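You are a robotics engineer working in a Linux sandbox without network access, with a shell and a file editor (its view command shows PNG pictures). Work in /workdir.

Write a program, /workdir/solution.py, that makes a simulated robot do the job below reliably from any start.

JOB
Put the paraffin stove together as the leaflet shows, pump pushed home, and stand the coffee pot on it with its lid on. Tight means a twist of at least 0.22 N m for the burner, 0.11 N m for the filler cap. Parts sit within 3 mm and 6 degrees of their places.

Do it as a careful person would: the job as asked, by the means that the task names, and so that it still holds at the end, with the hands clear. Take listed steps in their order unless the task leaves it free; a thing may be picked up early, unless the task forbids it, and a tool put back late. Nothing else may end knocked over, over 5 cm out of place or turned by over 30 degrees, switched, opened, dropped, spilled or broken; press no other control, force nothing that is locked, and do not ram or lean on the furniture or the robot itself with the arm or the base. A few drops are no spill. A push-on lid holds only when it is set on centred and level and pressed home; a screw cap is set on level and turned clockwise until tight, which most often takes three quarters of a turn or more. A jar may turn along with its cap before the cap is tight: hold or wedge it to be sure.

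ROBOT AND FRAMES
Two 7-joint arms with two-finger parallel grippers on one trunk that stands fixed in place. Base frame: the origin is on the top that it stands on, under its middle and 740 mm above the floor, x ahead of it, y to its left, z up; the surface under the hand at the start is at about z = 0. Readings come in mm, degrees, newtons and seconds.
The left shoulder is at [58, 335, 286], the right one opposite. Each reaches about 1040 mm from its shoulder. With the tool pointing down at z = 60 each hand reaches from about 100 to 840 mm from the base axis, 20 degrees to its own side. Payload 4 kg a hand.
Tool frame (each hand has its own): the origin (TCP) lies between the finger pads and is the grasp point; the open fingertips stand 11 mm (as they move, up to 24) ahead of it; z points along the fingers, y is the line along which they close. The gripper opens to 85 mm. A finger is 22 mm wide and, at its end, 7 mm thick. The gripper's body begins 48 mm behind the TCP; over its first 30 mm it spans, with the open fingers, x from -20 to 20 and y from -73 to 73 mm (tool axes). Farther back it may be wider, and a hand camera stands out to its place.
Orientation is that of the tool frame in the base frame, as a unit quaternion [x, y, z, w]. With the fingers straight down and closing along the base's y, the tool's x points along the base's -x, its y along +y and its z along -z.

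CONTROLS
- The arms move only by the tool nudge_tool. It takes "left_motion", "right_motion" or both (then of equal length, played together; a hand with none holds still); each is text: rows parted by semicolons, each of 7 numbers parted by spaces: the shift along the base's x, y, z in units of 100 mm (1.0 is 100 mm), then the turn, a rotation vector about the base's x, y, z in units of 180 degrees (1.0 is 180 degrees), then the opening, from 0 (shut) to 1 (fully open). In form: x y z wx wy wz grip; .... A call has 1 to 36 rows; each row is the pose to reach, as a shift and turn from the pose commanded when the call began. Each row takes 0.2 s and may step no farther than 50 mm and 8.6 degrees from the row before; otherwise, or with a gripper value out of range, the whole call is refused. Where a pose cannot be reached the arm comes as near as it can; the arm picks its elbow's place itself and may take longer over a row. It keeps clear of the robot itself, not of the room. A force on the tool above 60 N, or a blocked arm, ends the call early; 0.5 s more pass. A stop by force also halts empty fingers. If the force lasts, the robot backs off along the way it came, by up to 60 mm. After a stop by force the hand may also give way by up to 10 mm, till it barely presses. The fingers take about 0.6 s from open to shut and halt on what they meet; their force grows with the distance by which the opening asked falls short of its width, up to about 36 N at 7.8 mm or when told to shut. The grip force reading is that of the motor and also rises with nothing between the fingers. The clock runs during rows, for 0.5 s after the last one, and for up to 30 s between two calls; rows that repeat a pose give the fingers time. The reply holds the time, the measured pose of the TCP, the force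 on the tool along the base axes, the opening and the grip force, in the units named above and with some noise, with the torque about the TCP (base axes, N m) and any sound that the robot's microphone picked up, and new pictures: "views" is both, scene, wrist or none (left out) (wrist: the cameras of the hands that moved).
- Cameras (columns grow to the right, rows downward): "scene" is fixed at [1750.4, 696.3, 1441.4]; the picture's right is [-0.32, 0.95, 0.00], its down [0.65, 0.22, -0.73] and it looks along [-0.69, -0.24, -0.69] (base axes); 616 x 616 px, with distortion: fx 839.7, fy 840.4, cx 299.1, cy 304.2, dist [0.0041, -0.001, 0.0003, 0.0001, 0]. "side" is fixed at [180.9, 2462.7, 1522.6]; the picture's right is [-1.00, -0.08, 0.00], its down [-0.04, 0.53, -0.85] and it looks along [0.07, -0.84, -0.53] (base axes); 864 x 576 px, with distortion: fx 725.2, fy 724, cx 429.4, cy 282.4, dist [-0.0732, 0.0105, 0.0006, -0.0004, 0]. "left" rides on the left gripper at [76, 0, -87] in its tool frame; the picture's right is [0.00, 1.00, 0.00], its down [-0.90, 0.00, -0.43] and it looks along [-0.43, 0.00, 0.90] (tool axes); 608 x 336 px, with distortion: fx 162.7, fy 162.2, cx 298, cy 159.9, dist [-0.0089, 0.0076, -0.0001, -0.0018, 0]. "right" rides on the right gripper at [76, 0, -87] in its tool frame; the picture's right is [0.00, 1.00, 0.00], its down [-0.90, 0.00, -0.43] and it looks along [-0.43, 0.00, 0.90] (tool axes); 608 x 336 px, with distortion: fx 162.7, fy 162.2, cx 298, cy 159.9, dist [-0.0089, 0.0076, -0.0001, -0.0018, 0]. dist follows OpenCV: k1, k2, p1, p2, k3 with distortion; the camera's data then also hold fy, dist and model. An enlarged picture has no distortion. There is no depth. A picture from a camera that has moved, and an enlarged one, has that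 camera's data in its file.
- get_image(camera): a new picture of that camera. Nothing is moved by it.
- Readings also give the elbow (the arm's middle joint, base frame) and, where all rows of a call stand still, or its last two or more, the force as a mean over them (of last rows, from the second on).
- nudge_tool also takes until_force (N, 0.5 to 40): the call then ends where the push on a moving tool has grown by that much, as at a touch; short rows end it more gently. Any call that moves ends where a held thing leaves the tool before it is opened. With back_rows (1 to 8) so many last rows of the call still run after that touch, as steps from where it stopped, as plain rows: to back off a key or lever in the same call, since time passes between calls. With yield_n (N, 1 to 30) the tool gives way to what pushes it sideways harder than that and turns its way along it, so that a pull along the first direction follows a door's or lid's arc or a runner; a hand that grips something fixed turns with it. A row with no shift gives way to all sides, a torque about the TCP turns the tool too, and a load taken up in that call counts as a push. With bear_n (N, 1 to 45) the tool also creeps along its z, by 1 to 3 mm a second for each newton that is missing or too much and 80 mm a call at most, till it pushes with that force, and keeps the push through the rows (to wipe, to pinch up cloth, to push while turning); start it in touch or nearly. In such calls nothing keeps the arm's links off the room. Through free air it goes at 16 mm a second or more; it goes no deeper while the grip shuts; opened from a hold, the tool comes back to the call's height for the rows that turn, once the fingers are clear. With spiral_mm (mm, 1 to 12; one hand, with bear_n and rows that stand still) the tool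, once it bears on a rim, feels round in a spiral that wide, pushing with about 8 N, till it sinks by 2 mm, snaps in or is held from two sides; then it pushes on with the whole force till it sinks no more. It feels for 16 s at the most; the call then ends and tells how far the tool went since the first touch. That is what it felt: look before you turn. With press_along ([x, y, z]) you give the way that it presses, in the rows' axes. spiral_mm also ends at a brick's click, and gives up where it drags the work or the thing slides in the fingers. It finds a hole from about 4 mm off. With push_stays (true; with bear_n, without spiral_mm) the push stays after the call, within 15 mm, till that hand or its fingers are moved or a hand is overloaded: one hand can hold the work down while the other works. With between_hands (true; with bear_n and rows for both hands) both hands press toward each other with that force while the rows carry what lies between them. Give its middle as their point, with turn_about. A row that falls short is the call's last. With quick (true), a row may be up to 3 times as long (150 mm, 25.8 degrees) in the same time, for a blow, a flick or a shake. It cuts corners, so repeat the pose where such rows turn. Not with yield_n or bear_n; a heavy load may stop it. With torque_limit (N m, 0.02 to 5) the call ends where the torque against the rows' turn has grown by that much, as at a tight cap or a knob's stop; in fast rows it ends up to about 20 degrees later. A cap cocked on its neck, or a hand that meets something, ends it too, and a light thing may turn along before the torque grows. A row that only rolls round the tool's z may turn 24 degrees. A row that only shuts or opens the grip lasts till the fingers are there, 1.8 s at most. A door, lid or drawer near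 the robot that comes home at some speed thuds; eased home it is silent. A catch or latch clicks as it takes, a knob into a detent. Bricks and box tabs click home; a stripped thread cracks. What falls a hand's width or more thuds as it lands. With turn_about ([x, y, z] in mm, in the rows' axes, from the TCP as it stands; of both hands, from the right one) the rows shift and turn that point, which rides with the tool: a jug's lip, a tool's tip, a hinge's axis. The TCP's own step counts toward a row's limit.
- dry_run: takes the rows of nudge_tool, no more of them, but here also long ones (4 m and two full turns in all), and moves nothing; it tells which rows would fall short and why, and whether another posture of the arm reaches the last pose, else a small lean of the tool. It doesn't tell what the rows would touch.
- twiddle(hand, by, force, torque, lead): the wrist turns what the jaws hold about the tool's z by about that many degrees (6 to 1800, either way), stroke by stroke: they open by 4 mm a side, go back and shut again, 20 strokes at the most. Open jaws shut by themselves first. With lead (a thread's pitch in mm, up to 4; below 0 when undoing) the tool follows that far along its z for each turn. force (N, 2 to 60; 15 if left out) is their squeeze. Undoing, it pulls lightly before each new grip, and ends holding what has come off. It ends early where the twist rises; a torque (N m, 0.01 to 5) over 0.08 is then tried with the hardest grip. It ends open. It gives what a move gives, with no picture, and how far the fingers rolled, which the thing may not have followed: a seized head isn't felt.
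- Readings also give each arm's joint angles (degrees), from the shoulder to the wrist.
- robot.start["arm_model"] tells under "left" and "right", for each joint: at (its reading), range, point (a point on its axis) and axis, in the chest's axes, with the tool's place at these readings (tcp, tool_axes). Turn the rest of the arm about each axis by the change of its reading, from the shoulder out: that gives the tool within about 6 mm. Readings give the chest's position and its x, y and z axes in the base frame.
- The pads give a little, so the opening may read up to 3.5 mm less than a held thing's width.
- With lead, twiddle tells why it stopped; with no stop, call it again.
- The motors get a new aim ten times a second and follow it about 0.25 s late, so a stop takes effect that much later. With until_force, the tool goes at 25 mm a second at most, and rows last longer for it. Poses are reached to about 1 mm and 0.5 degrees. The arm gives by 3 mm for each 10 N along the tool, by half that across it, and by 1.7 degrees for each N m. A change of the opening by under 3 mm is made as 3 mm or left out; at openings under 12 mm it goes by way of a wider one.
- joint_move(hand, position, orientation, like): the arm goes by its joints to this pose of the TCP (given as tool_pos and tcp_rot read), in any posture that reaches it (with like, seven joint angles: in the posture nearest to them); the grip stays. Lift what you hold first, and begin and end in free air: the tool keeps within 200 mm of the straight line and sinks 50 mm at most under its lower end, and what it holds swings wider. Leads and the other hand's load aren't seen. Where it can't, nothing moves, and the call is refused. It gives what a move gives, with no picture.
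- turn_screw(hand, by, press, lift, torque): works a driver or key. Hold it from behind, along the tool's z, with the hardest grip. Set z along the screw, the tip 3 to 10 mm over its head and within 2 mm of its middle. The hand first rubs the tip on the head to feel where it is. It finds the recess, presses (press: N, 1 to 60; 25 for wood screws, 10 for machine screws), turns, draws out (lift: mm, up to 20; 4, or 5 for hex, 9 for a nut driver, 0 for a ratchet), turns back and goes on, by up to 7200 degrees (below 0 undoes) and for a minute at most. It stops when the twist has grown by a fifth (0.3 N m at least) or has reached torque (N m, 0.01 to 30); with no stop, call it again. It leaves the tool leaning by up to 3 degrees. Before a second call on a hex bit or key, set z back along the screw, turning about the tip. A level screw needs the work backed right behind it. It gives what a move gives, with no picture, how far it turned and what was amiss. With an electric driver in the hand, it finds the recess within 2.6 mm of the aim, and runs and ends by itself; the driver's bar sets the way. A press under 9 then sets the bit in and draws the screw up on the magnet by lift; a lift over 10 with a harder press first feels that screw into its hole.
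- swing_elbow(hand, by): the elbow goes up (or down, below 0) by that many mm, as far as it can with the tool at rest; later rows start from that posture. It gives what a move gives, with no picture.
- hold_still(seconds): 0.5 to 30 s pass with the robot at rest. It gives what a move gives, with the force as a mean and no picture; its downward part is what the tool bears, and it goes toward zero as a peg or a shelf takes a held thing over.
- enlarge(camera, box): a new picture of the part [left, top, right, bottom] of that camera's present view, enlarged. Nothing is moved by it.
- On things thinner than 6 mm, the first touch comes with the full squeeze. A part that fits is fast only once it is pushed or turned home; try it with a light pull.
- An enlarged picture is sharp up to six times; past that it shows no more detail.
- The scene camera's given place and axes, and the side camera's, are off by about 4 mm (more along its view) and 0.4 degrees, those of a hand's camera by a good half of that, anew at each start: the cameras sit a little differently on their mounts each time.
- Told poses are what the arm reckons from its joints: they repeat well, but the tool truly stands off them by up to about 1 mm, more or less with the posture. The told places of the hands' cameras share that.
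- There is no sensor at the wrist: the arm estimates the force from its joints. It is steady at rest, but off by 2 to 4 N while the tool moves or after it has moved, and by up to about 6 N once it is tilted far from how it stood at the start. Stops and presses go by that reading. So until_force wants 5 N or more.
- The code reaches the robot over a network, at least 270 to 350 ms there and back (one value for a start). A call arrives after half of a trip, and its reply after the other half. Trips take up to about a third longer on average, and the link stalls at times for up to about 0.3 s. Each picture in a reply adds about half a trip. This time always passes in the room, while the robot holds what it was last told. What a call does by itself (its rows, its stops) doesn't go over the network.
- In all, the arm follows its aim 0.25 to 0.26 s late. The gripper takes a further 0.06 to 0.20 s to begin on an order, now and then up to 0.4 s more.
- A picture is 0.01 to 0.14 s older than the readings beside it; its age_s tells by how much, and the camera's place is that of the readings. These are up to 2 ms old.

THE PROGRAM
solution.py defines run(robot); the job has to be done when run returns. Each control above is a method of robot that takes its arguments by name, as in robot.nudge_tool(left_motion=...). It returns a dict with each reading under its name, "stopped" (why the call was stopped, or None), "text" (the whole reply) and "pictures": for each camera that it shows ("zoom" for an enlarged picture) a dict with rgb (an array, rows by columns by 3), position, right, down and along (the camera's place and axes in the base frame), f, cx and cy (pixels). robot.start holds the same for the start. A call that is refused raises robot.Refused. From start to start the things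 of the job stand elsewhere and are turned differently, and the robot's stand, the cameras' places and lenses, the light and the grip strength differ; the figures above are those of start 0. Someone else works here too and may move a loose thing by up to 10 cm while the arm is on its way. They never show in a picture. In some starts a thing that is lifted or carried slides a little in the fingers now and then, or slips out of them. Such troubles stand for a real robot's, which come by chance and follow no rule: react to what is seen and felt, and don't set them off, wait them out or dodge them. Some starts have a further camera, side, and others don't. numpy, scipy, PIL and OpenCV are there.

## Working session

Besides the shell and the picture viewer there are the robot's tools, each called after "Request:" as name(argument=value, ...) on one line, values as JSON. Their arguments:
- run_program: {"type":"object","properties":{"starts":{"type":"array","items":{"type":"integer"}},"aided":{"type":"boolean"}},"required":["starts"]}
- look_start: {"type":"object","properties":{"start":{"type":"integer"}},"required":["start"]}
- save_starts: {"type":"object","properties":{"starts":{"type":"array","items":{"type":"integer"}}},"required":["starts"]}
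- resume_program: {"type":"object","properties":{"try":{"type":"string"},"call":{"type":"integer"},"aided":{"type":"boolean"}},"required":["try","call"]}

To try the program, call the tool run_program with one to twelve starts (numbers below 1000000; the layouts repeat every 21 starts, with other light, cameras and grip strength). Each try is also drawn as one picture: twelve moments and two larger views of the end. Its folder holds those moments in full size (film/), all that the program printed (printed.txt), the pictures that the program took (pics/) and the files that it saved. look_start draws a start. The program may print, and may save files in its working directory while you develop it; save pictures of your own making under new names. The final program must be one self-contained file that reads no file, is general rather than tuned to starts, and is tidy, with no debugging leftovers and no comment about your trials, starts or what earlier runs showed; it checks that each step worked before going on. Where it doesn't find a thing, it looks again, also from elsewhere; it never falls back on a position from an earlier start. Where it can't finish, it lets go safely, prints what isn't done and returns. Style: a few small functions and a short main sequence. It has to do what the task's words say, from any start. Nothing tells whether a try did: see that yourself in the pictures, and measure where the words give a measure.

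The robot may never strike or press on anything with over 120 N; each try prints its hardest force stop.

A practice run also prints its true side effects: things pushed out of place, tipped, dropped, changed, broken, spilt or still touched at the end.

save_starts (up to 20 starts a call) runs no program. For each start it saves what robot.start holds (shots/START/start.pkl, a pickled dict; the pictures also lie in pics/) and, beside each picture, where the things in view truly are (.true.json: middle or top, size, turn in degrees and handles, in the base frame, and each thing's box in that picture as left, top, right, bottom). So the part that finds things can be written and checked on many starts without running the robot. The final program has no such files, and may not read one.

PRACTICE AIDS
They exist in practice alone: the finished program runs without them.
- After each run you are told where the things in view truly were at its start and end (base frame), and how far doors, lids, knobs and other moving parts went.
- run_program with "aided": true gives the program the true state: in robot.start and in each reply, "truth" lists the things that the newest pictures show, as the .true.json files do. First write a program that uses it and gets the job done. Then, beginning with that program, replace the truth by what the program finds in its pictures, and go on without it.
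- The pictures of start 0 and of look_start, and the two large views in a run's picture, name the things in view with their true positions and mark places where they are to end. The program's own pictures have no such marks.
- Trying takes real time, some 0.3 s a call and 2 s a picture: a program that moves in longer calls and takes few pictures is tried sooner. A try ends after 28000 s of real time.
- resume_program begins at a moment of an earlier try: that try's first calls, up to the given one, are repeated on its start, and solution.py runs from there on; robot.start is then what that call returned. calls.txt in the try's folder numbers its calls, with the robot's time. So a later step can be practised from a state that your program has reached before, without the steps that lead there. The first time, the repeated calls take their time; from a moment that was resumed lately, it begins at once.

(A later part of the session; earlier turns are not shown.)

```bash
cd /workdir; cat dev/plan.py
```

```text
# ---------------------------------------------------------------- choosing grasps

Grasp = namedtuple("Grasp", "pose width gape cost")
# What a hand does with a part (fits it, sets it on a spot, or hands it over to another plan), and each grasp's cost.
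Plan = namedtuple("Plan", "cost hand spot after", defaults=(None, None))
LEANS = (0, -12, 12, -24, 24, -36, 36, -48, 48)
HOVER, NEAR, PUSH_GAP = 70, 42, 7
MEETINGS = product(shift(420, 0, 330) @ grid(y=80, step=80),
                   product(product(SPINS, turns(Y, 75, 15)), SPINS @ turn(Y, 90)))


def pinches(width, places, leans=LEANS, depth=9, floor=-np.inf, play=14):
    """Grasps from above each place and closing along its y, leaned about that line. The fingers come with that much
    play and reach depth past the place, less where they would come below the floor."""
    grasps = []
    for place in places:
        for lean in leans:
            c, s = np.cos(np.radians(lean)), abs(np.sin(np.radians(lean)))
            rise = max(0, floor - (place[2, 3] - depth * c - 11 * s))
            pose = shift(z=rise) @ place @ turn(Y, lean) @ DOWN @ shift(z=depth - fingertip(width))
            grasps.append(Grasp(pose, width, min(FULL, width + play), (lean / 25) ** 2))
    return grasps


def both_ways(*places):
    return [place @ turn(Z, angle) for place in places for angle in (0, 180)]


def socket_holds(*sockets):
    """Grasps that hold the tank by a leg's socket, leaned away from it."""
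    places = [socket @ shift(6, 0, 48) for socket in sockets]
    grasps = pinches(10.6, places, range(0, 61, 12))
    return [g._replace(pose=pose, cost=g.cost / 4) for g in grasps for pose in both_ways(g.pose)]


def pot_grasps():
    """By the rim, whose curve is the thicker to the fingers the more they lean;
    from the side by the handle, at worst by the spout."""
    angles = (60, 90, 120, 150, 210, 240, 270, 300)
    rim = both_ways(*(turn(Z, angle) @ shift(43, 0, 82) @ turn(Y, -20) @ turn(Z, 90) for angle in angles))
    handle = shift(91.3, 0, 57) @ turn(Y, -10) @ turns(Z, 90, 15)
    spout = turn(Z, 180) @ shift(80.2, 0, 61) @ turn(Y, 13.3) @ turns(Z, 60, 30)
    grasps = [g._replace(cost=4 * g.cost)
              for lean in LEANS for g in pinches(4 + abs(lean) / 9, rim, [lean], 25, play=26)]
    sideways = pinches(11, handle, (66, 78), play=20) + pinches(11, handle[::2], (95, 115), play=20)
    sideways = [g._replace(cost=8) for g in sideways] + [g._replace(cost=30) for g in pinches(13, spout, (70, 95))]
    return grasps + [g._replace(pose=pose) for g in sideways for pose in both_ways(g.pose)]


def dearer(grasps, extra, pose=np.eye(4)):
    """The grasps as a second choice, moved by that pose."""
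    return [g._replace(pose=pose @ g.pose, cost=g.cost + extra) for g in grasps]


def leg_grasps():
    """By the knee, best with the camera on the outside, where it sees the foot; a fallen one by its arm or its post."""
    knee, post = shift(-3, 0, 150), [shift(z=z) for z in (35, 75, 115)]
    across = []
    for floor, extra in ((-7, 0), (-4, 3), (-1, 8)):
        across += dearer(pinches(9.6, both_ways(turn(Z, 90)), range(-36, 37, 18), floor=floor), extra)
    grasps = dearer(pinches(4, [knee]), 3) + pinches(4, [knee @ turn(Z, 180)])
    grasps += dearer(pinches(4, both_ways(shift(-17, 0, 151)), (-60, -48, 48, 60)), 8)
    for place in post:
        grasps += dearer(across, 12, place @ turn(X, 90)) + dearer(across, 12, place @ turn(X, -90))
        grasps += dearer(pinches(4, both_ways(np.eye(4)), range(-36, 37, 18), 5, -3.5), 12, place @ turn(Y, 90))
        grasps += dearer(pinches(4, both_ways(np.eye(4)), range(-36, 37, 18), 5, -3.5), 12, place @ turn(Y, -90))
    return grasps


def burner_grasps():
    """By the head, else by the nut."""
    nut = pinches(20.6, [shift(z=4)], (-110, -90, -70, 70, 90, 110), 6)
    nut += pinches(20.6, [shift(z=4)], (-150, 150, 180), 8)
    return pinches(47, [shift(z=43)], LEANS + (-60, 60, -72, 72)) + [g._replace(cost=min(g.cost, 15)) for g in nut]


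def either_end(kind, grasps):
    """The grasps, and the like of them for the thing upside down."""
    return grasps + dearer(grasps, 3, SHAPES[kind].flip)


def cap_grasps(kind, height, floor):
    """From above or below; one on its side is taken by its lower half, or at a slant that also suits it upright."""
    shape, width = SHAPES[kind], CAPS[kind]
    slanting = pinches(width, [frame(shape.middle)], (-60, -48, -36, 36, 48, 60), min(9, 0.6 * width - 11), 1.5)
    sideways = pinches(width, [shift(z=-1)], (-90, 90), 6) + pinches(width, [shift(z=1)], (-110, 110), 6)
    straight = either_end(kind, pinches(width, [shift(z=height)], floor=floor))
    return straight + dearer(slanting, 3) + [g._replace(cost=6) for g in sideways]


GRASPS = {
    "tank": pinches(17.8, shift(z=88) @ SPINS, LEANS[:5], floor=79),
    "pump": (pinches(19.6, both_ways(shift(z=87) @ turn(Y, -90)), depth=7)
             + dearer(pinches(13.8, both_ways(shift(z=59) @ turn(Y, -90)), depth=5), 9)),
    "filler cap": cap_grasps("filler cap", 12, 3),
    "spirit cup": cap_grasps("spirit cup", 10, 2),
    "burner": burner_grasps(),
    "small cap": cap_grasps("small cap", 20, 9),
    "large cap": cap_grasps("large cap", 21, 10),
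    "leg": leg_grasps(),
    "ring": either_end("ring", pinches(46, both_ways(shift(57) @ turn(Z, 90) @ shift(z=10)), floor=1.5)),
    "pot": pot_grasps(),
    "lid": pinches(22, [shift(z=35)], floor=25) + dearer(pinches(76, [np.eye(4)], floor=-8), 3, turn(X, 180)),
}


def cheapest(options):
    """Of options that begin with their cost, the best."""
    return min(options, key=lambda option: option[0], default=(np.inf, None))


def reaching(tools):
    """The poses that a hand passes as it comes to a grasp along its fingers."""
    return [tools @ shift(z=-back) for back in (HOVER, NEAR, 20, 8, 0)]


def lifting(tools):
    return reaching(tools) + [shift(z=25) @ tools, shift(z=60) @ tools]


def sliding(move, tools):
    under_way = [frame(part * move) @ tools for part in (0.25, 0.5, 0.75)]
    return reaching(tools) + under_way + reaching(frame(move) @ tools)[::2]


def way_costs(hand, way, obstacles, opening, weight):
    """How bad each of several ways is; way[k][i] is the k-th pose of the i-th of them."""
    stages = np.array([hand.inverse(poses) for poses in way])
    cost = np.max([hand.strain(postures, weight) for postures in stages], 0) + (tilt(way[0]) / 45) ** 2
    cost[(np.ptp(stages, axis=0) > [50, 50, 50, 50, 50, 50, 150]).any(1) | (way[0][:, 2, 2] > -0.15)] = np.inf
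    gap = np.where(np.isfinite(cost), 40.0, 0)
    for postures in stages[::-1]:
        if (ok := gap > 0.5).any():
            gap[ok] = np.minimum(gap[ok], hand.clearance(postures[ok], obstacles, opening))
    return np.where(gap > 0.5, cost + 6 / (1 + np.abs(gap)), np.inf)


def grasp_costs(hand, thing, pose, grasps, way, obstacles, borne=True):
    """For each grasp on the thing in that pose: how bad it is along the way, and the best pose for the tool."""
    tools = product(thing.variants(pose), np.array([grasp.pose for grasp in grasps]))
    cost, gapes = np.zeros(len(tools)), np.resize([grasp.gape for grasp in grasps], len(tools))
    for gape in set(gapes):
        cost[gapes == gape] = way_costs(hand, way(tools[gapes == gape]), obstacles, gape, borne * thing.weight)
    cost = cost.reshape(-1, len(grasps)) + [grasp.cost for grasp in grasps]
    return cost.min(0), tools[cost.argmin(0) * len(grasps) + np.arange(len(grasps))]


def seat_costs(hand, thing, step, grasps):
    """For each grasp: how bad it is for the step, the tool's pose at the seat, and the other hand's hold."""
    cell, base = hand.cell, hand.cell.the(step.base)
    goal, holds = base.pose @ step.seat, [(0, None)]

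    def way(tools):
        poses = reaching(tools) + [frame(step.entry * part * goal[:3, 2]) @ tools for part in (0.5, 1)]
        return poses + [hover(step, goal) @ tools] + [tools @ turn(Z, angle) for angle in (40, 80, 120) if step.torque]

    if step.holds:
        cost, tools = grasp_costs(hand.other, base, base.pose, step.holds, reaching, cell.obstacles(thing), False)
        if step.torque:
            above = cKDTree(ball_points(chain(apply(goal, 150 * Z), apply(goal, 400 * Z), 75, 6)))
            cost += (40 - hand.other.clearance(hand.other.inverse(tools), above, step.holds[0].gape)) / 10
        holds = [(cost[i], step.holds[i]) for i in np.argsort(cost)[:6] if np.isfinite(cost[i])]
    best = [(np.inf, None, None)] * len(grasps)
    for hold_cost, hold in holds:
        holder = hold and hand.other.body_points(base.pose @ hold.pose, base.pose @ hold.pose @ shift(z=-HOVER))
        cost, tools = grasp_costs(hand, thing, goal, grasps, way, cell.obstacles(thing, extra=holder))
        if step.torque:
            cost[tilt(tools) > 5 + 30 * (hand.held is thing)] = np.inf
        best = [cheapest([old, (new + hold_cost, tool, hold)]) for old, new, tool in zip(best, cost, tools)]
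    return best


def hover(step, goal, height=32):
    """The shift from a seat to where the part waits before it."""
    return frame((step.entry + 7) * goal[:3, 2] + height * Z)


def free_spots(cell, thing, rest, number):
    """Poses in which the thing could be put on the table in that resting pose, clear of the others and among them."""
    hull = ConvexHull([t.middle[:2] for t in cell.things] + [hand.shoulder[:2] for hand in cell.hands])
    places = shift(380) @ grid(260, 420, step=20)
    places = places[(places[:, :2, 3] @ hull.equations[:, :2].T + hull.equations[:, 2]).max(1) < 0]
    rest = frame(apply(rest, thing.shape.middle) * [-1, -1, 0] * (tilt(rest) > 5)) @ rest
    poses = product(places, (SPINS[:1] if thing.shape.symmetric and tilt(rest) < 5 else SPINS[::3]) @ rest)
    skin = thinned(thing.shape.skin, 15)
    points = skin @ poses[:, :3, :3].transpose(0, 2, 1) + poses[:, None, :3, 3]
    room = cell.obstacles(thing).query(points, distance_upper_bound=70)[0].min(1)
    order = np.argsort(norm(poses[:, :2, 3] - [380, 0], axis=1) / 12 - np.minimum(room, 60))
    poses = poses[order][room[order] > 15]
    _, unlike = np.unique(np.c_[poses[:, :2, 3] // 100, poses[:, :2, 0].round(2)], axis=0, return_index=True)
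    return poses[np.sort(unlike)][:number]


def grasp_now(hand):
    return [Grasp(inv(hand.in_hand), hand.width, hand.gape, 0)]


def pick_costs(cell, thing, pose):
    obstacles = cell.obstacles(thing)
    return {hand: grasp_costs(hand, thing, pose, GRASPS[thing.kind], lifting, obstacles) for hand in cell.hands}


def fit_costs(cell, thing, step, grasps):
    return {hand: np.array([option[0] for option in seat_costs(hand, thing, step, grasps)]) for hand in cell.hands}


def all_round(thing):
    """The thing's grasps, for a round thing from four sides."""
    return [g for spin in SPINS[::6 if thing.shape.symmetric else 24] for g in dearer(GRASPS[thing.kind], 0, spin)]


def sharing_costs(held, grasps):
    """For each of the grasps: how bad it is while the other hand holds the thing as well."""
    def room(grasp):
        stages = [(grasp.width, 0)] + [(grasp.gape, back) for back in (0, 15, 40)]
        spheres = np.vstack([hand_spheres(opening) - [0, 0, back, 0] for opening, back in stages])
        return np.c_[apply(grasp.pose, spheres[:, :3]), spheres[:, 3]]

    holder, spheres = cKDTree(ball_points(room(held))), np.array([room(grasp) for grasp in grasps])
    radii = spheres[..., 3] * np.where(spheres[..., 3] > 15, 1.3, 1)
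    gap = (holder.query(spheres[..., :3], distance_upper_bound=80)[0] - radii).min(1)
    return np.where(gap > 0.5, 25 + 10 / (1 + np.abs(gap)), np.inf)


def meeting(taker, costs):
    """How this hand best takes the thing from the other, given what each grasp costs later on, and where in the air."""
    giver, thing, options = taker.other, taker.other.held, []
    grasps, obstacles = all_round(thing), taker.cell.obstacles()
    costs = sharing_costs(*grasp_now(giver), grasps) + np.resize(costs, len(grasps))
    poses = MEETINGS @ frame(-thing.shape.middle)

    def offering(hand, grasp):
        far, near = (hand.inverse(tools) for tools in reaching(poses @ grasp.pose)[::4])
        cost = hand.strain(far) + hand.strain(near) + np.abs(far - near).max(1) / 10
        cost += beyond(hand.outward * (poses @ grasp.pose)[:, 1, 2], -0.5, 0.2)
        cost[np.isfinite(cost)] += 40 - hand.clearance(near[np.isfinite(cost)], obstacles)
        return cost

    offered = offering(giver, *grasp_now(giver))
    for i in np.argsort(costs)[:8]:
        cost = costs[i] + offered + offering(taker, grasps[i])
        options.append((cost.min(), grasps[i], poses[cost.argmin()]))
    cost, grasp, pose = cheapest(options)
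    log("meeting", round(cost, 1), round(costs.min(), 1), show(pose))  # dev
    if not np.isfinite(cost):
        raise Failed(f"the {thing.kind} can't be handed over")
    return grasp, pose


def best_plan(thing, first, plans):
    """The best of the plans, with the grasp for it and the tool's pose, or None."""
    plan = min(plans, key=lambda plan: (first[plan.hand][0] + plan.cost).min())
    cost = first[plan.hand][0] + plan.cost
    log("plan", thing.kind, plan.hand.side, round(cost.min(), 1), "grasp", cost.argmin(), "first", round(first[plan.hand][0][cost.argmin()], 1), "over" if plan.after else None if plan.spot is None else show(plan.spot))  # dev
    best = cost.argmin()
    return (plan, GRASPS[thing.kind][best], first[plan.hand][1][best]) if np.isfinite(cost[best]) else None


def choose(cell, thing, step):
    """How to take the thing for the step: straight there if that is handy, else by way of the table or of the
    other hand; or None."""
    grasps = GRASPS[thing.kind]
    first, last = pick_costs(cell, thing, thing.pose), fit_costs(cell, thing, step, grasps)
    plans = [Plan(last[hand], hand) for hand in cell.hands]

    def worse_than(limit):
        return min((first[plan.hand][0] + plan.cost).min() for plan in plans) > limit

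    def relays(rest):
        for spot in free_spots(cell, thing, rest, 16):
            there = pick_costs(cell, thing, spot)
            onward = min((there[hand][0] + last[hand]).min() for hand in cell.hands)
            yield from (Plan(there[hand][0] + onward + 3, hand, spot) for hand in cell.hands)

    if worse_than(40 if thing.kind in IN_HOLDERS else 8):
        plans += relays(thing.next_rest)
    if worse_than(45) and thing.kind in WEIGHTS:
        plans += relays(thing.as_it_lay)
    if worse_than(60 if thing.kind in WEIGHTS else 45):
        sharing = np.array([sharing_costs(held, all_round(thing)).reshape(-1, len(grasps)).min(0) for held in grasps])
        for _ in range(2):
            plans += [Plan((sharing + plan.cost).min(1), plan.hand.other, after=plan) for plan in plans]
    return best_plan(thing, first, plans)


def free_slides(cell, thing, fan, before=0 * X):
    """Shifts of the thing along the table, up to fan degrees off the way to the robot, that have nothing in their way
    after an earlier one."""
    skin, obstacles, lengths = thinned(thing.skin, 8) + before, cell.obstacles(thing), np.arange(0, 161, 10)
    for direction in turns(Z, fan, 15)[:, :3, :3] @ unit(thing.middle * [-1, -1, 0]):
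        room = obstacles.query(skin + lengths[:, None, None] * direction, distance_upper_bound=30)[0].min(1)
        free = np.minimum.accumulate(room) > min(20, room[0] - 1)
        yield from (length * direction for length in lengths[free][4::4])


def choose_slide(cell, thing):
    """How to draw a heavy thing nearer where it stands too far out to be lifted with ease:
    hand, grasp, tool and shift, or None."""
    def remoteness(move):
        return min(beyond(norm((thing.middle + move - hand.shoulder)[:2]), 680, 10) for hand in cell.hands)

    def prospect(move):
        return min((remoteness(move + more) for more in free_slides(cell, thing, 75, move)), default=remoteness(move))

    if thing.kind not in WEIGHTS or remoteness(0) <= 3:
        return None
    if min(cost.min() for cost, _ in pick_costs(cell, thing, thing.pose).values()) <= 1.5:
        return None
    grasps, obstacles, options = GRASPS[thing.kind], cell.obstacles(thing), []
    for move in (move for move in free_slides(cell, thing, 75) if remoteness(move) < remoteness(0) - 2):
        onward = remoteness(move) + prospect(move)
        for hand in cell.hands:
            cost, tools = grasp_costs(hand, thing, thing.pose, grasps, partial(sliding, move), obstacles, False)
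            options.append((cost.min() + onward, (hand, grasps[cost.argmin()], tools[cost.argmin()], move)))
    cost, slide = cheapest(options)
    if slide: log("slide", round(cost, 1), slide[0].side, slide[1].width, slide[3].round(), len(options))  # dev
    return slide if np.isfinite(cost) else None


def pushes(cell, thing, move):
    """For each hand: how bad it is to push the thing by that shift with shut fingers, and the tool's pose behind it."""
    way, skin = unit(move), thing.skin - thing.middle
    behind = (skin @ way)[np.abs(skin @ np.cross(Z, way)) < 12].min(initial=0) - PUSH_GAP - 7
    tips = frame(thing.middle * [1, 1, 0] + behind * way + 8 * Z)
    tools = tips @ product(SPINS, turns(Y, 36, 12)) @ DOWN @ shift(z=-fingertip(0))
    for hand in cell.hands:
        cost = way_costs(hand, reaching(tools), cell.obstacles(), 0, 0)
        if (clear := np.isfinite(cost)).any():
            cost[clear] += way_costs(hand, sliding(move + PUSH_GAP * way, tools[clear]), cell.obstacles(thing), 0, 0)
        yield cost.min(), hand, tools[cost.argmin()]


def choose_push(cell, thing):
    """How to make room round the thing, by pushing it or a part beside it:
    what to push, hand, tool and shift, or None."""
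    skin, options = thinned(thing.skin, 6), []
    now = cell.obstacles(thing).query(skin)[0].clip(0, 50).mean()
    for part in cell.things:
        if part.kind in GRASPS and thing.on_table and part.on_table and cKDTree(part.skin).query(skin)[0].min() < 25:
            others = cell.obstacles(thing, part)
            for move in (move for move in free_slides(cell, part, 180) if norm(move) < 100):
                if part is thing:
                    room = others.query(skin + move)[0]
                else:
                    room = np.minimum(others.query(skin)[0], cKDTree(part.skin + move).query(skin)[0])
                if (gain := room.clip(0, 50).mean() - now) > 2:
                    options += [(cost + part.weight - gain, (part, hand, tool, move))
                                for cost, hand, tool in pushes(cell, part, move)]
    cost, push = cheapest(options)
    if push: log("push", round(cost, 1), push[0].kind, push[1].side, show(push[2]), push[3].round(), len(options))  # dev
    return push if np.isfinite(cost) else None


def trouble(cell, steps, limit=np.inf):
    """How awkward the steps that leave little choice of grasp are with the tank where it stands, up to the limit."""
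    total, legs = 0, (thing for thing in cell.things if thing.kind == "leg")
    for step in steps:
        if (step.holds or step.kind == "leg") and total < limit:
            thing = cell.the(step.kind) if step.holds else next(legs)
            last = fit_costs(cell, thing, step, GRASPS[step.kind][:1 if step.torque else None])
            first = None if step.torque else pick_costs(cell, thing, thing.pose)
            cost = min(100, *((last[hand] + (first[hand][0] if first else 0)).min() for hand in cell.hands))
            total += cost if step.holds else max(0, cost - 8)
    return total


def choose_stand(cell, steps):
    """How to take the tank to a spot that is much handier for the steps, or None."""
    tank, plans, limit = cell.the("tank"), [], trouble(cell, steps) - 4
    log("trouble", round(limit + 4, 1))  # dev
    if limit < 8:
        return None
    here, first = tank.pose, pick_costs(cell, tank, tank.pose)
    for spot in free_spots(cell, tank, tank.next_rest, 48):
        tank.pose = spot
        onward, there = trouble(cell, steps, limit), pick_costs(cell, tank, spot)
        for hand in cell.hands:
            if (cost := (first[hand][0] + there[hand][0]).min() + onward) < limit:
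                plans, limit = [Plan(there[hand][0], hand, spot)], cost
    tank.pose = here
    return best_plan(tank, first, plans) if plans else None
```

```bash
cd /workdir; grep -H "^plan pump" runs/0[234]*/log.txt | awk '{ if ($6>=18) print }' | cut -c1-150 | awk -F: '{c[$1]++; if (c[$1]<=2) print}'; echo; grep -n "FAILED\|^######\|^plan" runs/040_start352/log.txt | cut -c1-160 | head -90
```

```text
runs/040_start354/log.txt:plan pump left 23.3 grasp 27 first 9.3 [440.   132.12   6.88] ypr [180.   0.  86.]
runs/040_start354/log.txt:plan pump left 23.4 grasp 27 first 9.4 [440.   132.12   6.88] ypr [180.   0.  86.]

226:plan tank right 0.3 grasp 0 first 0.1 [ 480. -100.    0.] ypr [135.   0.   0.]
262:###### pump
263:plan pump left 2.8 grasp 0 first 1.3 None
366:###### filler cap
367:plan filler cap right 6.3 grasp 1 first 0.5 [360. 100.   0.] ypr [0. 0. 0.]
393:!!!! FAILED the filler cap slipped out of the fingers
408:###### filler cap
409:plan filler cap right 6.3 grasp 1 first 0.5 [360. 100.   0.] ypr [0. 0. 0.]
443:plan filler cap right 2.3 grasp 0 first 0.2 None
554:###### spirit cup
555:plan spirit cup right 0.5 grasp 0 first 0.2 None
580:!!!! FAILED the spirit cup slipped out of the fingers
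593:###### spirit cup
594:plan spirit cup right 0.5 grasp 0 first 0.2 None
648:###### burner
649:plan burner left 9.0 grasp 1 first 3.1 [360.  80.   0.] ypr [0. 0. 0.]
690:plan burner right 2.4 grasp 0 first 0.1 None
824:###### small cap
825:plan small cap left 1.1 grasp 0 first 0.2 None
851:!!!! FAILED the small cap slipped out of the fingers
930:###### small cap
931:plan small cap right 34.8 grasp 13 first 7.5 over
976:!!!! FAILED the small cap has slid in the fingers
977:###### small cap
992:!!!! FAILED the small cap has slid in the fingers
995:###### small cap
1013:plan small cap left 34.7 grasp 13 first 7.5 over
1083:!!!! FAILED the tank is not where it was
1215:###### small cap
1257:###### large cap
1258:plan large cap right 0.7 grasp 0 first 0.2 None
1315:!!!! FAILED the large cap doesn't sit in its place
1317:###### large cap
1318:plan large cap left 1.1 grasp 0 first 0.5 None
1376:###### leg
1377:plan leg left 1.6 grasp 9 first 1.5 None
1406:!!!! FAILED the leg slipped out of the fingers
1416:###### leg
1417:plan leg left 39.1 grasp 97 first 14.0 over
1505:###### leg
1506:plan leg left 2.3 grasp 10 first 1.8 None
1568:###### leg
1569:plan leg right 29.4 grasp 16 first 6.0 [405.85 100.     4.54] ypr [  0. -71.   0.]
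1605:!!!! FAILED the right hand found no clear way
1607:###### leg
1608:plan leg right 35.4 grasp 8 first 9.0 [405.85 100.     4.54] ypr [  0. -71.   0.]
1621:!!!! FAILED the right hand found no clear way
1623:###### leg
1624:plan leg right 35.4 grasp 16 first 12.0 [405.85 100.     4.54] ypr [  0. -71.   0.]
1635:!!!! FAILED the right hand found no clear way
1637:###### leg
1638:plan leg right 41.4 grasp 8 first 15.0 [405.85 100.     4.54] ypr [  0. -71.   0.]
1649:!!!! FAILED the right hand found no clear way
1651:###### leg
1652:plan leg left 40.6 grasp 144 first 15.3 over
1663:!!!! FAILED the left hand was stopped on its way
1674:###### leg
1675:plan leg left 40.9 grasp 109 first 15.6 over
1735:!!!! FAILED the tank is not where it was
1884:###### leg
2006:!!!! FAILED the leg didn't go in
2009:###### leg
2106:!!!! FAILED the leg didn't go in
2109:###### leg
2218:!!!! FAILED the leg didn't go in
2222:###### leg
2328:!!!! FAILED the leg didn't go in
2332:###### leg
2428:!!!! FAILED the leg didn't go in
2431:###### leg
2523:!!!! FAILED the leg didn't go in
2527:###### leg
2629:!!!! FAILED the leg didn't go in
2632:###### leg
2649:!!!! FAILED the leg has slid in the fingers
2652:###### leg
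2673:!!!! FAILED the leg has slid in the fingers
```

```bash
cd /workdir; cat dev/motion.py
```

```text
# ---------------------------------------------------------------- the arms

DOWN = frame(R=np.diag([-1.0, 1, -1]))
FULL = 85.0
JOINT_LIMITS = np.array([(-173, 173), (-124, 124), (-173, 173), (12, 144), (-173, 173), (-116, 116), (-173, 173)])
LINK_ROOM = 68
LINK_MOMENTS, MOST_MOMENT = np.array([20.5, 9.2, 3.2]), 31.3


class Failed(Exception):
    """A step could not be done."""


class Refused(Failed):
    """The robot refused a call."""


def fingertip(opening):
    """How far the fingertips stand ahead of the TCP."""
    return np.sqrt(57.15 ** 2 - (opening / 2 - 5.5) ** 2) - 32.85


def hand_spheres(opening):
    """The gripper, its camera and the wrist as rows of x, y, z, radius in the tool frame."""
    tip, y = fingertip(opening), opening / 2
    finger = [(x, y + 3.5, tip - z, 3.5) for x in (-8, 0, 8) for z in (3, 11, 19)]
    finger += [(x, y + r, tip - z, r) for x in (-4, 4) for z, r in ((28, 8), (38, 10), (52, 13))]
    finger += [(0, 0.6 * y + 27, -48, 14), (0, 27, -65, 20), (0, 53, -68, 20), (0, 40, -92, 26)]
    finger += [(78, 12, -99, 20), (78, 34, -99, 20)]
    body = [(0, 0, -68, 22), (0, 0, -112, 42), (50, 0, -120, 28), (0, 0, -165, 62)]
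    body += [(0, 0, z, 48) for z in (-220, -265, -310)]
    return np.array(finger + [(x, -y, z, r) for x, y, z, r in finger] + body, float)


@cache
def finger_shape(opening):
    """The fingers and the palm, as far as they block the hand's camera."""
    tip, y = fingertip(opening), opening / 2
    finger = np.vstack([box(-11.5, 11.5, y - 0.5, y + 8, tip - 1, tip + 0.5),
                        box(-14, 14, y - 0.5, y + 14, tip - 38, tip - 20)])
    link = np.vstack([box(-13, 13, y + 1, y + 24, tip - 50, tip - 39), box(-15, 15, 14, 66, -84, -72)])
    mirror = np.array([1, -1, 1])
    return Shape([finger, finger * mirror, link, link * mirror, box(-21, 21, -40, 40, -90, -54)], step=50)


def ball_points(spheres):
    a = np.arange(60)
    z = 1 - (2 * a + 1) / 60
    ball = np.c_[np.sqrt(1 - z * z) * np.cos(2.4 * a), np.sqrt(1 - z * z) * np.sin(2.4 * a), z]
    return (spheres[:, None, :3] + spheres[:, None, 3:] * ball).reshape(-1, 3)


def chain(a, b, radius, count):
    return np.c_[np.linspace(a, b, count), np.full(count, radius)]


def beyond(value, start, scale):
    return np.maximum(0, value - start) / scale


class Arm:
    """The geometry of one arm. A posture is a row of seven joint angles, signed alike for both arms;
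    planned postures keep the elbow straight above the line from the shoulder to the wrist."""

    def __init__(self, cell, side):
        model = cell.reading["arm_model"][side]
        points = np.array([*model["point"], model["tcp"]]) + cell.reading["chest position"]
        self.cell, self.side, self.shoulder = cell, side, np.r_[points[0, :2], points[1, 2]]
        self.upper, self.fore, self.length = norm(np.diff(points[[1, 3, 5, 7]], axis=0), axis=1)
        self.outward = np.sign(self.shoulder[1])
        self.signs = np.where([1, 0, 1, 0, 1, 0, 1], self.outward, 1) * [-1, 1, 1, 1, 1, 1, 1]
        self.held, self.in_hand, self.as_taken, self.width = None, None, None, 0
        self.trail, self.snags = [], []

    def read(self, name):
        return np.array(self.cell.reading[f"{self.side}_{name}"], float)

    @property
    def pose(self):
        return frame(self.read("tool_pos"), Rot.from_quat(self.read("tcp_rot")).as_matrix())

    @property
    def posture(self):
        return self.read("joint angles") * self.signs

    @property
    def opening(self):
        return min(FULL, float(self.read("opening")))

    @property
    def other(self):
        return next(hand for hand in self.cell.hands if hand is not self)

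    def forward(self, postures):
        """Elbow, wrist and tool pose for each posture."""
        upper = Rot.from_euler("ZYZ", postures[:, :3], degrees=True)
        fore = upper * Rot.from_euler("YZ", postures[:, 3:5], degrees=True)
        tool = fore * Rot.from_euler("YZ", postures[:, 5:] + [0, 180], degrees=True)
        elbow = self.shoulder + self.upper * upper.apply(Z)
        wrist = elbow + self.fore * fore.apply(Z)
        poses = np.tile(np.eye(4), (len(postures), 1, 1))
        poses[:, :3, :3], poses[:, :3, 3] = tool.as_matrix(), wrist + self.length * tool.apply(Z)
        return elbow, wrist, poses

    def inverse(self, poses):
        """The posture for each tool pose; it lies outside the joint limits where the pose is out of reach."""
        x, y, z = (poses[:, :3, 3] - self.length * poses[:, :3, 2] - self.shoulder).T
        upper, fore = self.upper, self.fore
        bend = np.arccos(np.clip((x * x + y * y + z * z - upper ** 2 - fore ** 2) / (2 * upper * fore), -1, 1))
        lift = np.arctan2(np.hypot(x, y), z) - np.arctan2(fore * np.sin(bend), upper + fore * np.cos(bend))
        bearing = np.arctan2(y, x)
        M = Rot.from_euler("ZY", np.c_[bearing, lift + bend]).as_matrix().transpose(0, 2, 1) @ poses[:, :3, :3]
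        side = np.where(M[:, 0, 2] < -0.4 * np.abs(M[:, 1, 2]), -1, 1)
        roll, spin = np.arctan2(side * M[:, 1, 2], side * M[:, 0, 2]), np.arctan2(-side * M[:, 2, 1], side * M[:, 2, 0])
        wrist = side * np.arccos(np.clip(M[:, 2, 2], -1, 1))
        return np.degrees(np.c_[bearing, lift, 0 * lift, bend, roll, wrist, spin])

    def moment(self, postures, weight):
        """The moment (N m) about the shoulder of the three links and of a weight (N) in the hand."""
        _, lift, _, bend, roll, wrist, _ = np.radians(postures).T
        hand = np.cos(wrist) * np.sin(lift + bend) + np.sin(wrist) * np.cos(roll) * np.cos(lift + bend)
        outward = np.c_[np.sin(lift), np.sin(lift + bend), hand]
        return outward @ (LINK_MOMENTS + weight * np.array([self.upper, self.fore, self.length]) / 1000)

    def strain(self, postures, weight=0):
        """How awkward each posture is; infinite where it can't be taken or the arm has twice failed to take it."""
        bearing, _, _, bend, _, wrist, spin = np.abs(postures).T
        overload = self.moment(postures, weight) - MOST_MOMENT
        strain = (beyond(-bend, -45, 15) + beyond(bend, 128, 8) + beyond(-wrist, -28, 10) + beyond(wrist, 102, 8)
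                  + beyond(spin, 125, 30) + beyond(bearing, 100, 25) + beyond(overload, -1.5, 0.3))
        excess = np.maximum(JOINT_LIMITS[:, 0] - postures, postures - JOINT_LIMITS[:, 1]).max(1)
        snags = sum(np.abs(postures - snag).max(1) < 8 for snag in self.snags)
        possible = (excess < 0) & (overload < 0) & (snags < 2)
        return np.where(possible, strain + beyond(excess, -8, 1.5) + 6 * snags, np.inf)

    def snagged(self, goal, what):
        self.snags.append(self.inverse(goal[None])[0])
        return Failed(f"the {self.side} hand {what}")

    def spheres(self, postures, opening, load=False):
        """The hand, (with load) what it holds, and the arm, as spheres in the base frame for each posture."""
        local = hand_spheres(opening)
        if load and self.held:
            skin = thinned(apply(self.in_hand, self.held.shape.skin), 14)
            local = np.vstack([local, np.c_[skin, np.full(len(skin), 5)]])
        elbow, wrist, poses = self.forward(postures)
        arm = [wrist + f * (elbow - wrist) for f in (0.2, 0.4, 0.6, 0.8, 1)]
        arm += [elbow + f * (self.shoulder - elbow) for f in (0.15, 0.3, 0.45, 0.6)]
        centres = local[:, :3] @ poses[:, :3, :3].transpose(0, 2, 1) + poses[:, None, :3, 3]
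        return np.concatenate([centres, np.stack(arm, 1)], 1), np.r_[local[:, 3], np.full(len(arm), 52)]

    def body_points(self, *tools):
        """Points round the arm as it stands now, or with its tool in each of the given poses."""
        postures = self.inverse(np.array(tools)) if tools else self.posture[None]
        centres, radii = self.spheres(postures, self.opening, True)
        radii = np.where(radii > 45, LINK_ROOM, radii)
        arms = [np.vstack([np.c_[arm, radii], chain(arm[-1], self.shoulder, LINK_ROOM, 5)]) for arm in centres]
        return ball_points(np.vstack(arms))

    def outline(self):
        """The arm's links, as far as they block a view."""
        (elbow,), (wrist,), (pose,) = self.forward(self.posture[None])
        joints = [self.shoulder * [1, 1, 0], self.shoulder, elbow, wrist, apply(pose, -130 * Z)]
        return Shape([rod(a, b, 48) for a, b in zip(joints, joints[1:])], step=500)

    def clearance(self, postures, obstacles, opening=None, load=False):
        """The least gap (mm, up to 40) to the obstacles and the wall in each posture; below 0 in the table."""
        centres, radii = self.spheres(postures, self.opening if opening is None else opening, load)
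        gaps = np.empty(centres.shape[:2])
        for group in (radii < 15, radii >= 15):
            gaps[:, group] = obstacles.query(centres[:, group], distance_upper_bound=radii[group].max() + 40)[0]
        if self.cell.wall is not None:
            gaps = np.minimum(gaps, self.cell.wall[2] - centres[..., :2] @ self.cell.wall[:2])
        height = centres[..., 2] - radii
        gaps = np.minimum(gaps - radii, np.where(radii > 4, height, np.where(height < 0.5, -1, 40)))
        return np.minimum(gaps.min(1), 40)

    def raised(self, posture, height):
        """The posture with the tool at least this high, as far as the arm allows."""
        _, (wrist,), (pose,) = self.forward(posture[None])
        x, y, z = wrist - self.shoulder
        z = min(620, z + max(0, height - pose[2, 3]))
        scale = min(1, np.sqrt(max((self.upper + self.fore - 25) ** 2 - z * z, 1)) / np.hypot(x, y))
        result = self.inverse((frame(self.shoulder + [scale * x, scale * y, z] - wrist) @ pose)[None])[0]
        if np.abs(result - posture)[[4, 6]].max() > 100:
            result[4:] = posture[4:]
        return np.clip(result, *JOINT_LIMITS.T)

    def route(self, goal):
        """Postures along a clear way from the present one to the goal, or None."""
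        obstacles = self.cell.obstacles(extra=self.other.body_points())
        start, ends = self.posture, np.array([self.posture, goal])
        at_ends, places = self.clearance(ends, obstacles, load=True), self.forward(ends)[2][:, :3, 3]

        def clear(corners, wanted=12):
            postures = sweep(corners, [2, 2, 2, 2, 3.5, 3.5, 8])
            from_ends = norm(self.forward(postures)[2][:, None, :3, 3] - places, axis=2)
            near_ends = (at_ends - 1 - (wanted < 20) * at_ends.clip(0) / 3 + wanted * from_ends / 200).min(1)
            return (self.clearance(postures, obstacles, load=True) >= np.minimum(wanted, near_ends)).all()

        ways = [[start, goal]]
        ways += [[start, self.raised(start, z), self.raised(goal, z), goal] for z in (160, 230, 300, 370, 440, 520)]
        plain = next((way for wanted in (30, 15) for way in ways if clear(way, wanted)), None)
        return plain or explore(start, goal, self.trail[:-9:-1], clear)


def sweep(corners, steps):
    """Postures along straight lines between the given ones, no further apart than the steps."""
    lines = [np.linspace(a, b, int(np.abs((b - a) / steps).max()) + 2)[1:] for a, b in zip(corners, corners[1:])]
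    return np.vstack([corners[0], *lines])


def explore(start, goal, trail, clear):
    """A way between two postures, or None. Trees of random steps grow from the goal and from the start's trail."""
    trees, random, weights = ([[start]], [[goal]]), np.random.default_rng(0), [1, 1, 0, 1, 0.5, 0.5, 0.2]
    for posture in trail:
        if clear([trees[0][-1][-1], posture]):
            trees[0].append(trees[0][-1] + [posture])
    for i in range(1500):
        tree, other = trees[i % 2], trees[1 - i % 2]
        aim = random.uniform((-120, -30, 0, 30, -80, 15, -160), (120, 60, 0, 135, 80, 110, 160))
        if i % 4 > 1:
            aim = random.normal(tree[random.integers(len(tree))][-1], (25, 15, 0, 15, 25, 25, 40))
            aim = np.clip(aim, *0.97 * JOINT_LIMITS.T)
        branch = min(tree, key=lambda way: norm((way[-1] - aim) * weights))
        tip = branch[-1] + (aim - branch[-1]) * min(1, random.uniform(5, 50) / norm((aim - branch[-1]) * weights))
        if clear([branch[-1], tip]):
            tree.append(branch + [tip])
            nearest = min(other, key=lambda way: norm((way[-1] - tip) * weights))
            if clear([tip, nearest[-1]]):
                return shortened((branch + [tip] + nearest[::-1])[::-1 if i % 2 else 1], clear)
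    return None


def shortened(way, clear):
    """The way without the corners that can be cut."""
    if len(way) < 3:
        return way
    return way[:1] + shortened(way[next((k for k in range(len(way) - 1, 1, -1) if clear([way[0], way[k]])), 1):], clear)


class Hand(Arm):
    """An arm's moves, its gripper and its camera. Its duty (parked, watching, holding) lasts until it moves."""

    def __init__(self, cell, side):
        super().__init__(cell, side)
        picture = cell.reading["pictures"][side]
        self.mount, self.duty, self.aim, self.grip, self.gape = np.eye(4), None, self.pose, FULL, FULL
        self.camera = inv(self.pose) @ View(picture, self.mount).told
        self.f, self.centre = picture["f"], np.array([picture["cx"], picture["cy"]])
        self.size = np.array(picture["rgb"].shape[1::-1])

    def command(self, control, **arguments):
        """Any call that moves this hand. Gives why it was stopped, or None."""
        stopped = self.cell.call(control, **arguments)["stopped"]
        self.duty, self.aim = None, self.pose
        if self.held:
            self.held.pose = self.pose @ self.in_hand
            if self.opening < max(0.5 * self.width, self.width - 8):
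                thing, self.held = self.held, None
                raise thing.fell(self.cell.obstacles(thing))
        return stopped

    def hold(self, thing, grasp):
        """Notes what the fingers have shut on."""
        self.held, self.width, thing.lead = thing, self.opening, 0
        self.in_hand, self.as_taken = inv(self.pose) @ thing.pose, inv(grasp.pose)

    def play(self, poses, **options):
        """One call of rows. Gives why it was stopped, or None."""
        here = self.aim
        shifts = [(pose[:3, 3] - here[:3, 3]) / 100 for pose in poses]
        swings = [Rot.from_matrix(pose[:3, :3] @ here[:3, :3].T).as_rotvec() / np.pi for pose in poses]
        rows = np.c_[shifts, swings, np.full(len(poses), self.grip / FULL)]
        options[f"{self.side}_motion"] = "; ".join(" ".join(f"{v:.5f}" for v in row) for row in rows)
        stopped = self.command("nudge_tool", **options)
        if not stopped and "bear_n" not in options:
            self.aim = poses[-1]
        return stopped

    def move(self, goal, step=30, **options):
        """A straight move, with rows of about that many mm. Gives why it was stopped, or None."""
        distance, angle = apart(self.aim, goal)
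        count = min(36, int(max(distance / step, angle / 6)) + 1)
        return self.play([between(self.aim, goal, (i + 1) / count) for i in range(count)], **options)

    def settle(self, goal, step=30):
        """A straight move in free air."""
        for _ in range(3):
            if self.move(goal, step):
                raise self.snagged(goal, "was stopped on its way")
            distance, angle = apart(self.pose, goal)
            if distance < 1.2 and angle < 0.8:
                return
            self.aim = self.pose
        if distance > 3 or angle > 2:
            raise self.snagged(goal, "didn't get where it should")

    def swing(self, start, goal, splits=3):
        """A move by the joints; where the robot refuses it, two shorter ones. Gives whether it got there."""
        (pose,), middle = self.forward(goal[None])[2], (start + goal) / 2
        try:
            stopped = self.command("joint_move", hand=self.side, position=pose[:3, 3].tolist(),
                                   orientation=Rot.from_matrix(pose[:3, :3]).as_quat().tolist(),
                                   like=(goal * self.signs).tolist())
        except Refused:
            log("   refused", start.round(), goal.round())  # dev
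            return splits > 0 and self.swing(start, middle, splits - 1) and self.swing(middle, goal, splits - 1)
        if stopped:
            raise self.snagged(pose, "was stopped on its way")
        self.aim = pose
        return True

    def take_posture(self, goal):
        """Goes to a posture by a clear way. Gives whether it got there."""
        way = self.route(goal)
        if way is None:
            return False
        corners = way[:1] + [after for before, after in zip(way, way[1:]) if np.abs(after - before).max() > 0.3]
        postures = sweep(corners, [50, 40, 60, 50, 70, 60, 170])
        self.trail += corners
        return all(self.swing(*pair) for pair in zip(postures, postures[1:]))

    def travel(self, goal):
        if not self.take_posture(self.inverse(goal[None])[0]):
            raise self.snagged(goal, "found no clear way")

        """Sets the fingers; the gape is their last opening other than shut."""
        if opening != self.grip:
            self.grip, self.gape = opening, opening or self.grip
            self.play([self.aim])

    def park(self, insist=True):
        """Takes the hand high up and outward, as far aside as the wall allows; the other one first, if need be."""
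        if self.duty == "parked":
            return
        bearings = range(0 if self.cell.wall is None else 60, -31, -15)
        postures = np.array([(self.outward * bearing, -5, 0, 60, 0, 105, 0) for bearing in bearings], float)
        roomy = self.clearance(postures, self.cell.obstacles(), FULL, load=True) >= 39
        if any(self.take_posture(posture) for posture in postures[roomy][:2]):
            self.duty = "parked"
        elif insist:
            self.other.park(False)
            self.park(False)
        else:
            raise Failed(f"the {self.side} arm found no way aside")

    def picture(self, middle=0, part=1):
        """That part of the camera's picture (by its width) round a pixel."""
        half = self.size / 2 * np.clip(part, 1 / 6, 1)
        middle = np.clip(middle, half, self.size - half)
        reply = self.cell.call("enlarge", camera=self.side, box=[int(v) for v in (*(middle - half), *(middle + half))])
        view = View(reply["pictures"]["zoom"], self.mount)
        for hand in self.cell.hands:
            fingers = finger_shape(round(hand.opening))
            view.blockers += [(fingers, hand.pose), (hand.outline(), np.eye(4))]
            view.overlooked += [apply(hand.pose, piece) for piece in fingers.pieces if hand is self]
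        return view

    def pixels_of(self, points):
        """Where the points lie in the camera's picture, and the pixels to a mm there."""
        local = apply(inv(self.pose @ self.camera @ self.mount), points)
        scale = self.f / np.maximum(local[:, 2:], 30)
        return self.centre + scale * local[:, :2], scale

    def zoom(self, points, margin=8):
        """An enlarged picture that holds the points, with a margin in mm."""
        pixels, scale = self.pixels_of(points)
        low, high = (pixels - margin * scale).min(0), (pixels + margin * scale).max(0)
        return self.picture((low + high) / 2, ((high - low) / self.size).max())

    def mosaic(self, points):
        """Pictures with about one pixel to a mm that hold as many of the points as are in view."""
        pixels, scale = self.pixels_of(points)
        pixels = pixels[((pixels > 0) & (pixels < self.size * [1, 0.75])).all(1)]
        part = np.clip(np.median(scale), 1 / 6, 1)
        tiles, counts = np.unique((pixels - pixels.min(0)) // (part * self.size), axis=0, return_counts=True)
        middles = pixels.min(0) + (tiles[counts > counts.max() / 5] + 0.5) * part * self.size
        return [self.picture(middle, part) for middle in middles]

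    def go_see(self, point, distance, slant, seen=(), ignored=(), across=0 * X, busy=None):
        """Points the camera at a point from about slant degrees off the vertical, unlike the views already seen and
        square to the direction across. It keeps out of the other arm's way, or of the points that are busy."""
        aims = apply(self.camera, np.outer([distance, 1.5 * distance], unit(np.array([0, -0.28, 1]))))
        tools = np.array([turn(Y, -5) @ DOWN @ frame(-aim) for aim in aims])
        poses = product(frame(point) @ product(SPINS, turns(Y, 60, 10)), tools)
        postures, cameras = self.inverse(poses), poses @ self.camera
        rays = unit(cameras[:, :3, 3] - point)
        cost = self.strain(postures) + np.abs(np.degrees(np.arccos(rays[:, 2])) - slant) / 12 + tilt(poses) / 60
        cost += np.abs(postures - self.posture).max(1) / 200 + 8 * (rays @ across) ** 2 + np.resize([0, 2], len(poses))
        for view in seen:
            alike = rays @ unit(view.told[:3, 3] - point)
            cost += np.maximum(0, 2 * cameras[:, :3, 0] @ view.told[:3, 0]) + 3 * np.exp((alike - 1) / 0.1)
        arm = self.other.body_points()
        sight = point + rays[:, None] * np.arange(35, distance, 10)[:, None]
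        cost += 6 * (self.cell.obstacles(*ignored, extra=arm).query(sight, distance_upper_bound=20)[0].min(1) < 14)
        obstacles = self.cell.obstacles(extra=arm if busy is None else busy)
        cost[self.clearance(postures, obstacles, load=True) < 25] = np.inf
        return any(self.take_posture(postures[i]) for i in np.argsort(cost)[:4] if np.isfinite(cost[i]))


class Cell:
    """The robot's latest readings, what is known of the things around it, and how many parts are fitted."""

    def __init__(self, robot):
        self.robot, self.reading = robot, dict(robot.start)
        self.things, self.table, self.wall, self.fitted = [], None, None, 0
        self.hands = [Hand(self, side) for side in ("left", "right")]
        trunk = [chain((0, 0, 20), (0, 0, 100), 55, 4), chain((-40, 0, 110), (50, 0, 110), 35, 4),
                 chain((0, 0, 100), (-100, 0, 820), 30, 30)]
        trunk += [chain(hand.shoulder * [1, 1, 0], hand.shoulder, LINK_ROOM, 12) for hand in self.hands]
        self.trunk = ball_points(np.vstack(trunk))

    def call(self, control, **arguments):
        try:
            reply = getattr(self.robot, control)(**arguments)
        except self.robot.Refused as reason:
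            raise Refused(f"{control} was refused ({reason})") from None
        self.reading.update(reply)
        return reply

    def the(self, kind):
        return next(thing for thing in self.things if thing.kind == kind)

    def obstacles(self, *ignored, extra=None):
        ignored += tuple(hand.held for hand in self.hands)
        clouds = [thing.skin for thing in self.things if thing not in ignored]
        return cKDTree(np.vstack([self.trunk, *clouds] + ([] if extra is None else [extra])))
```

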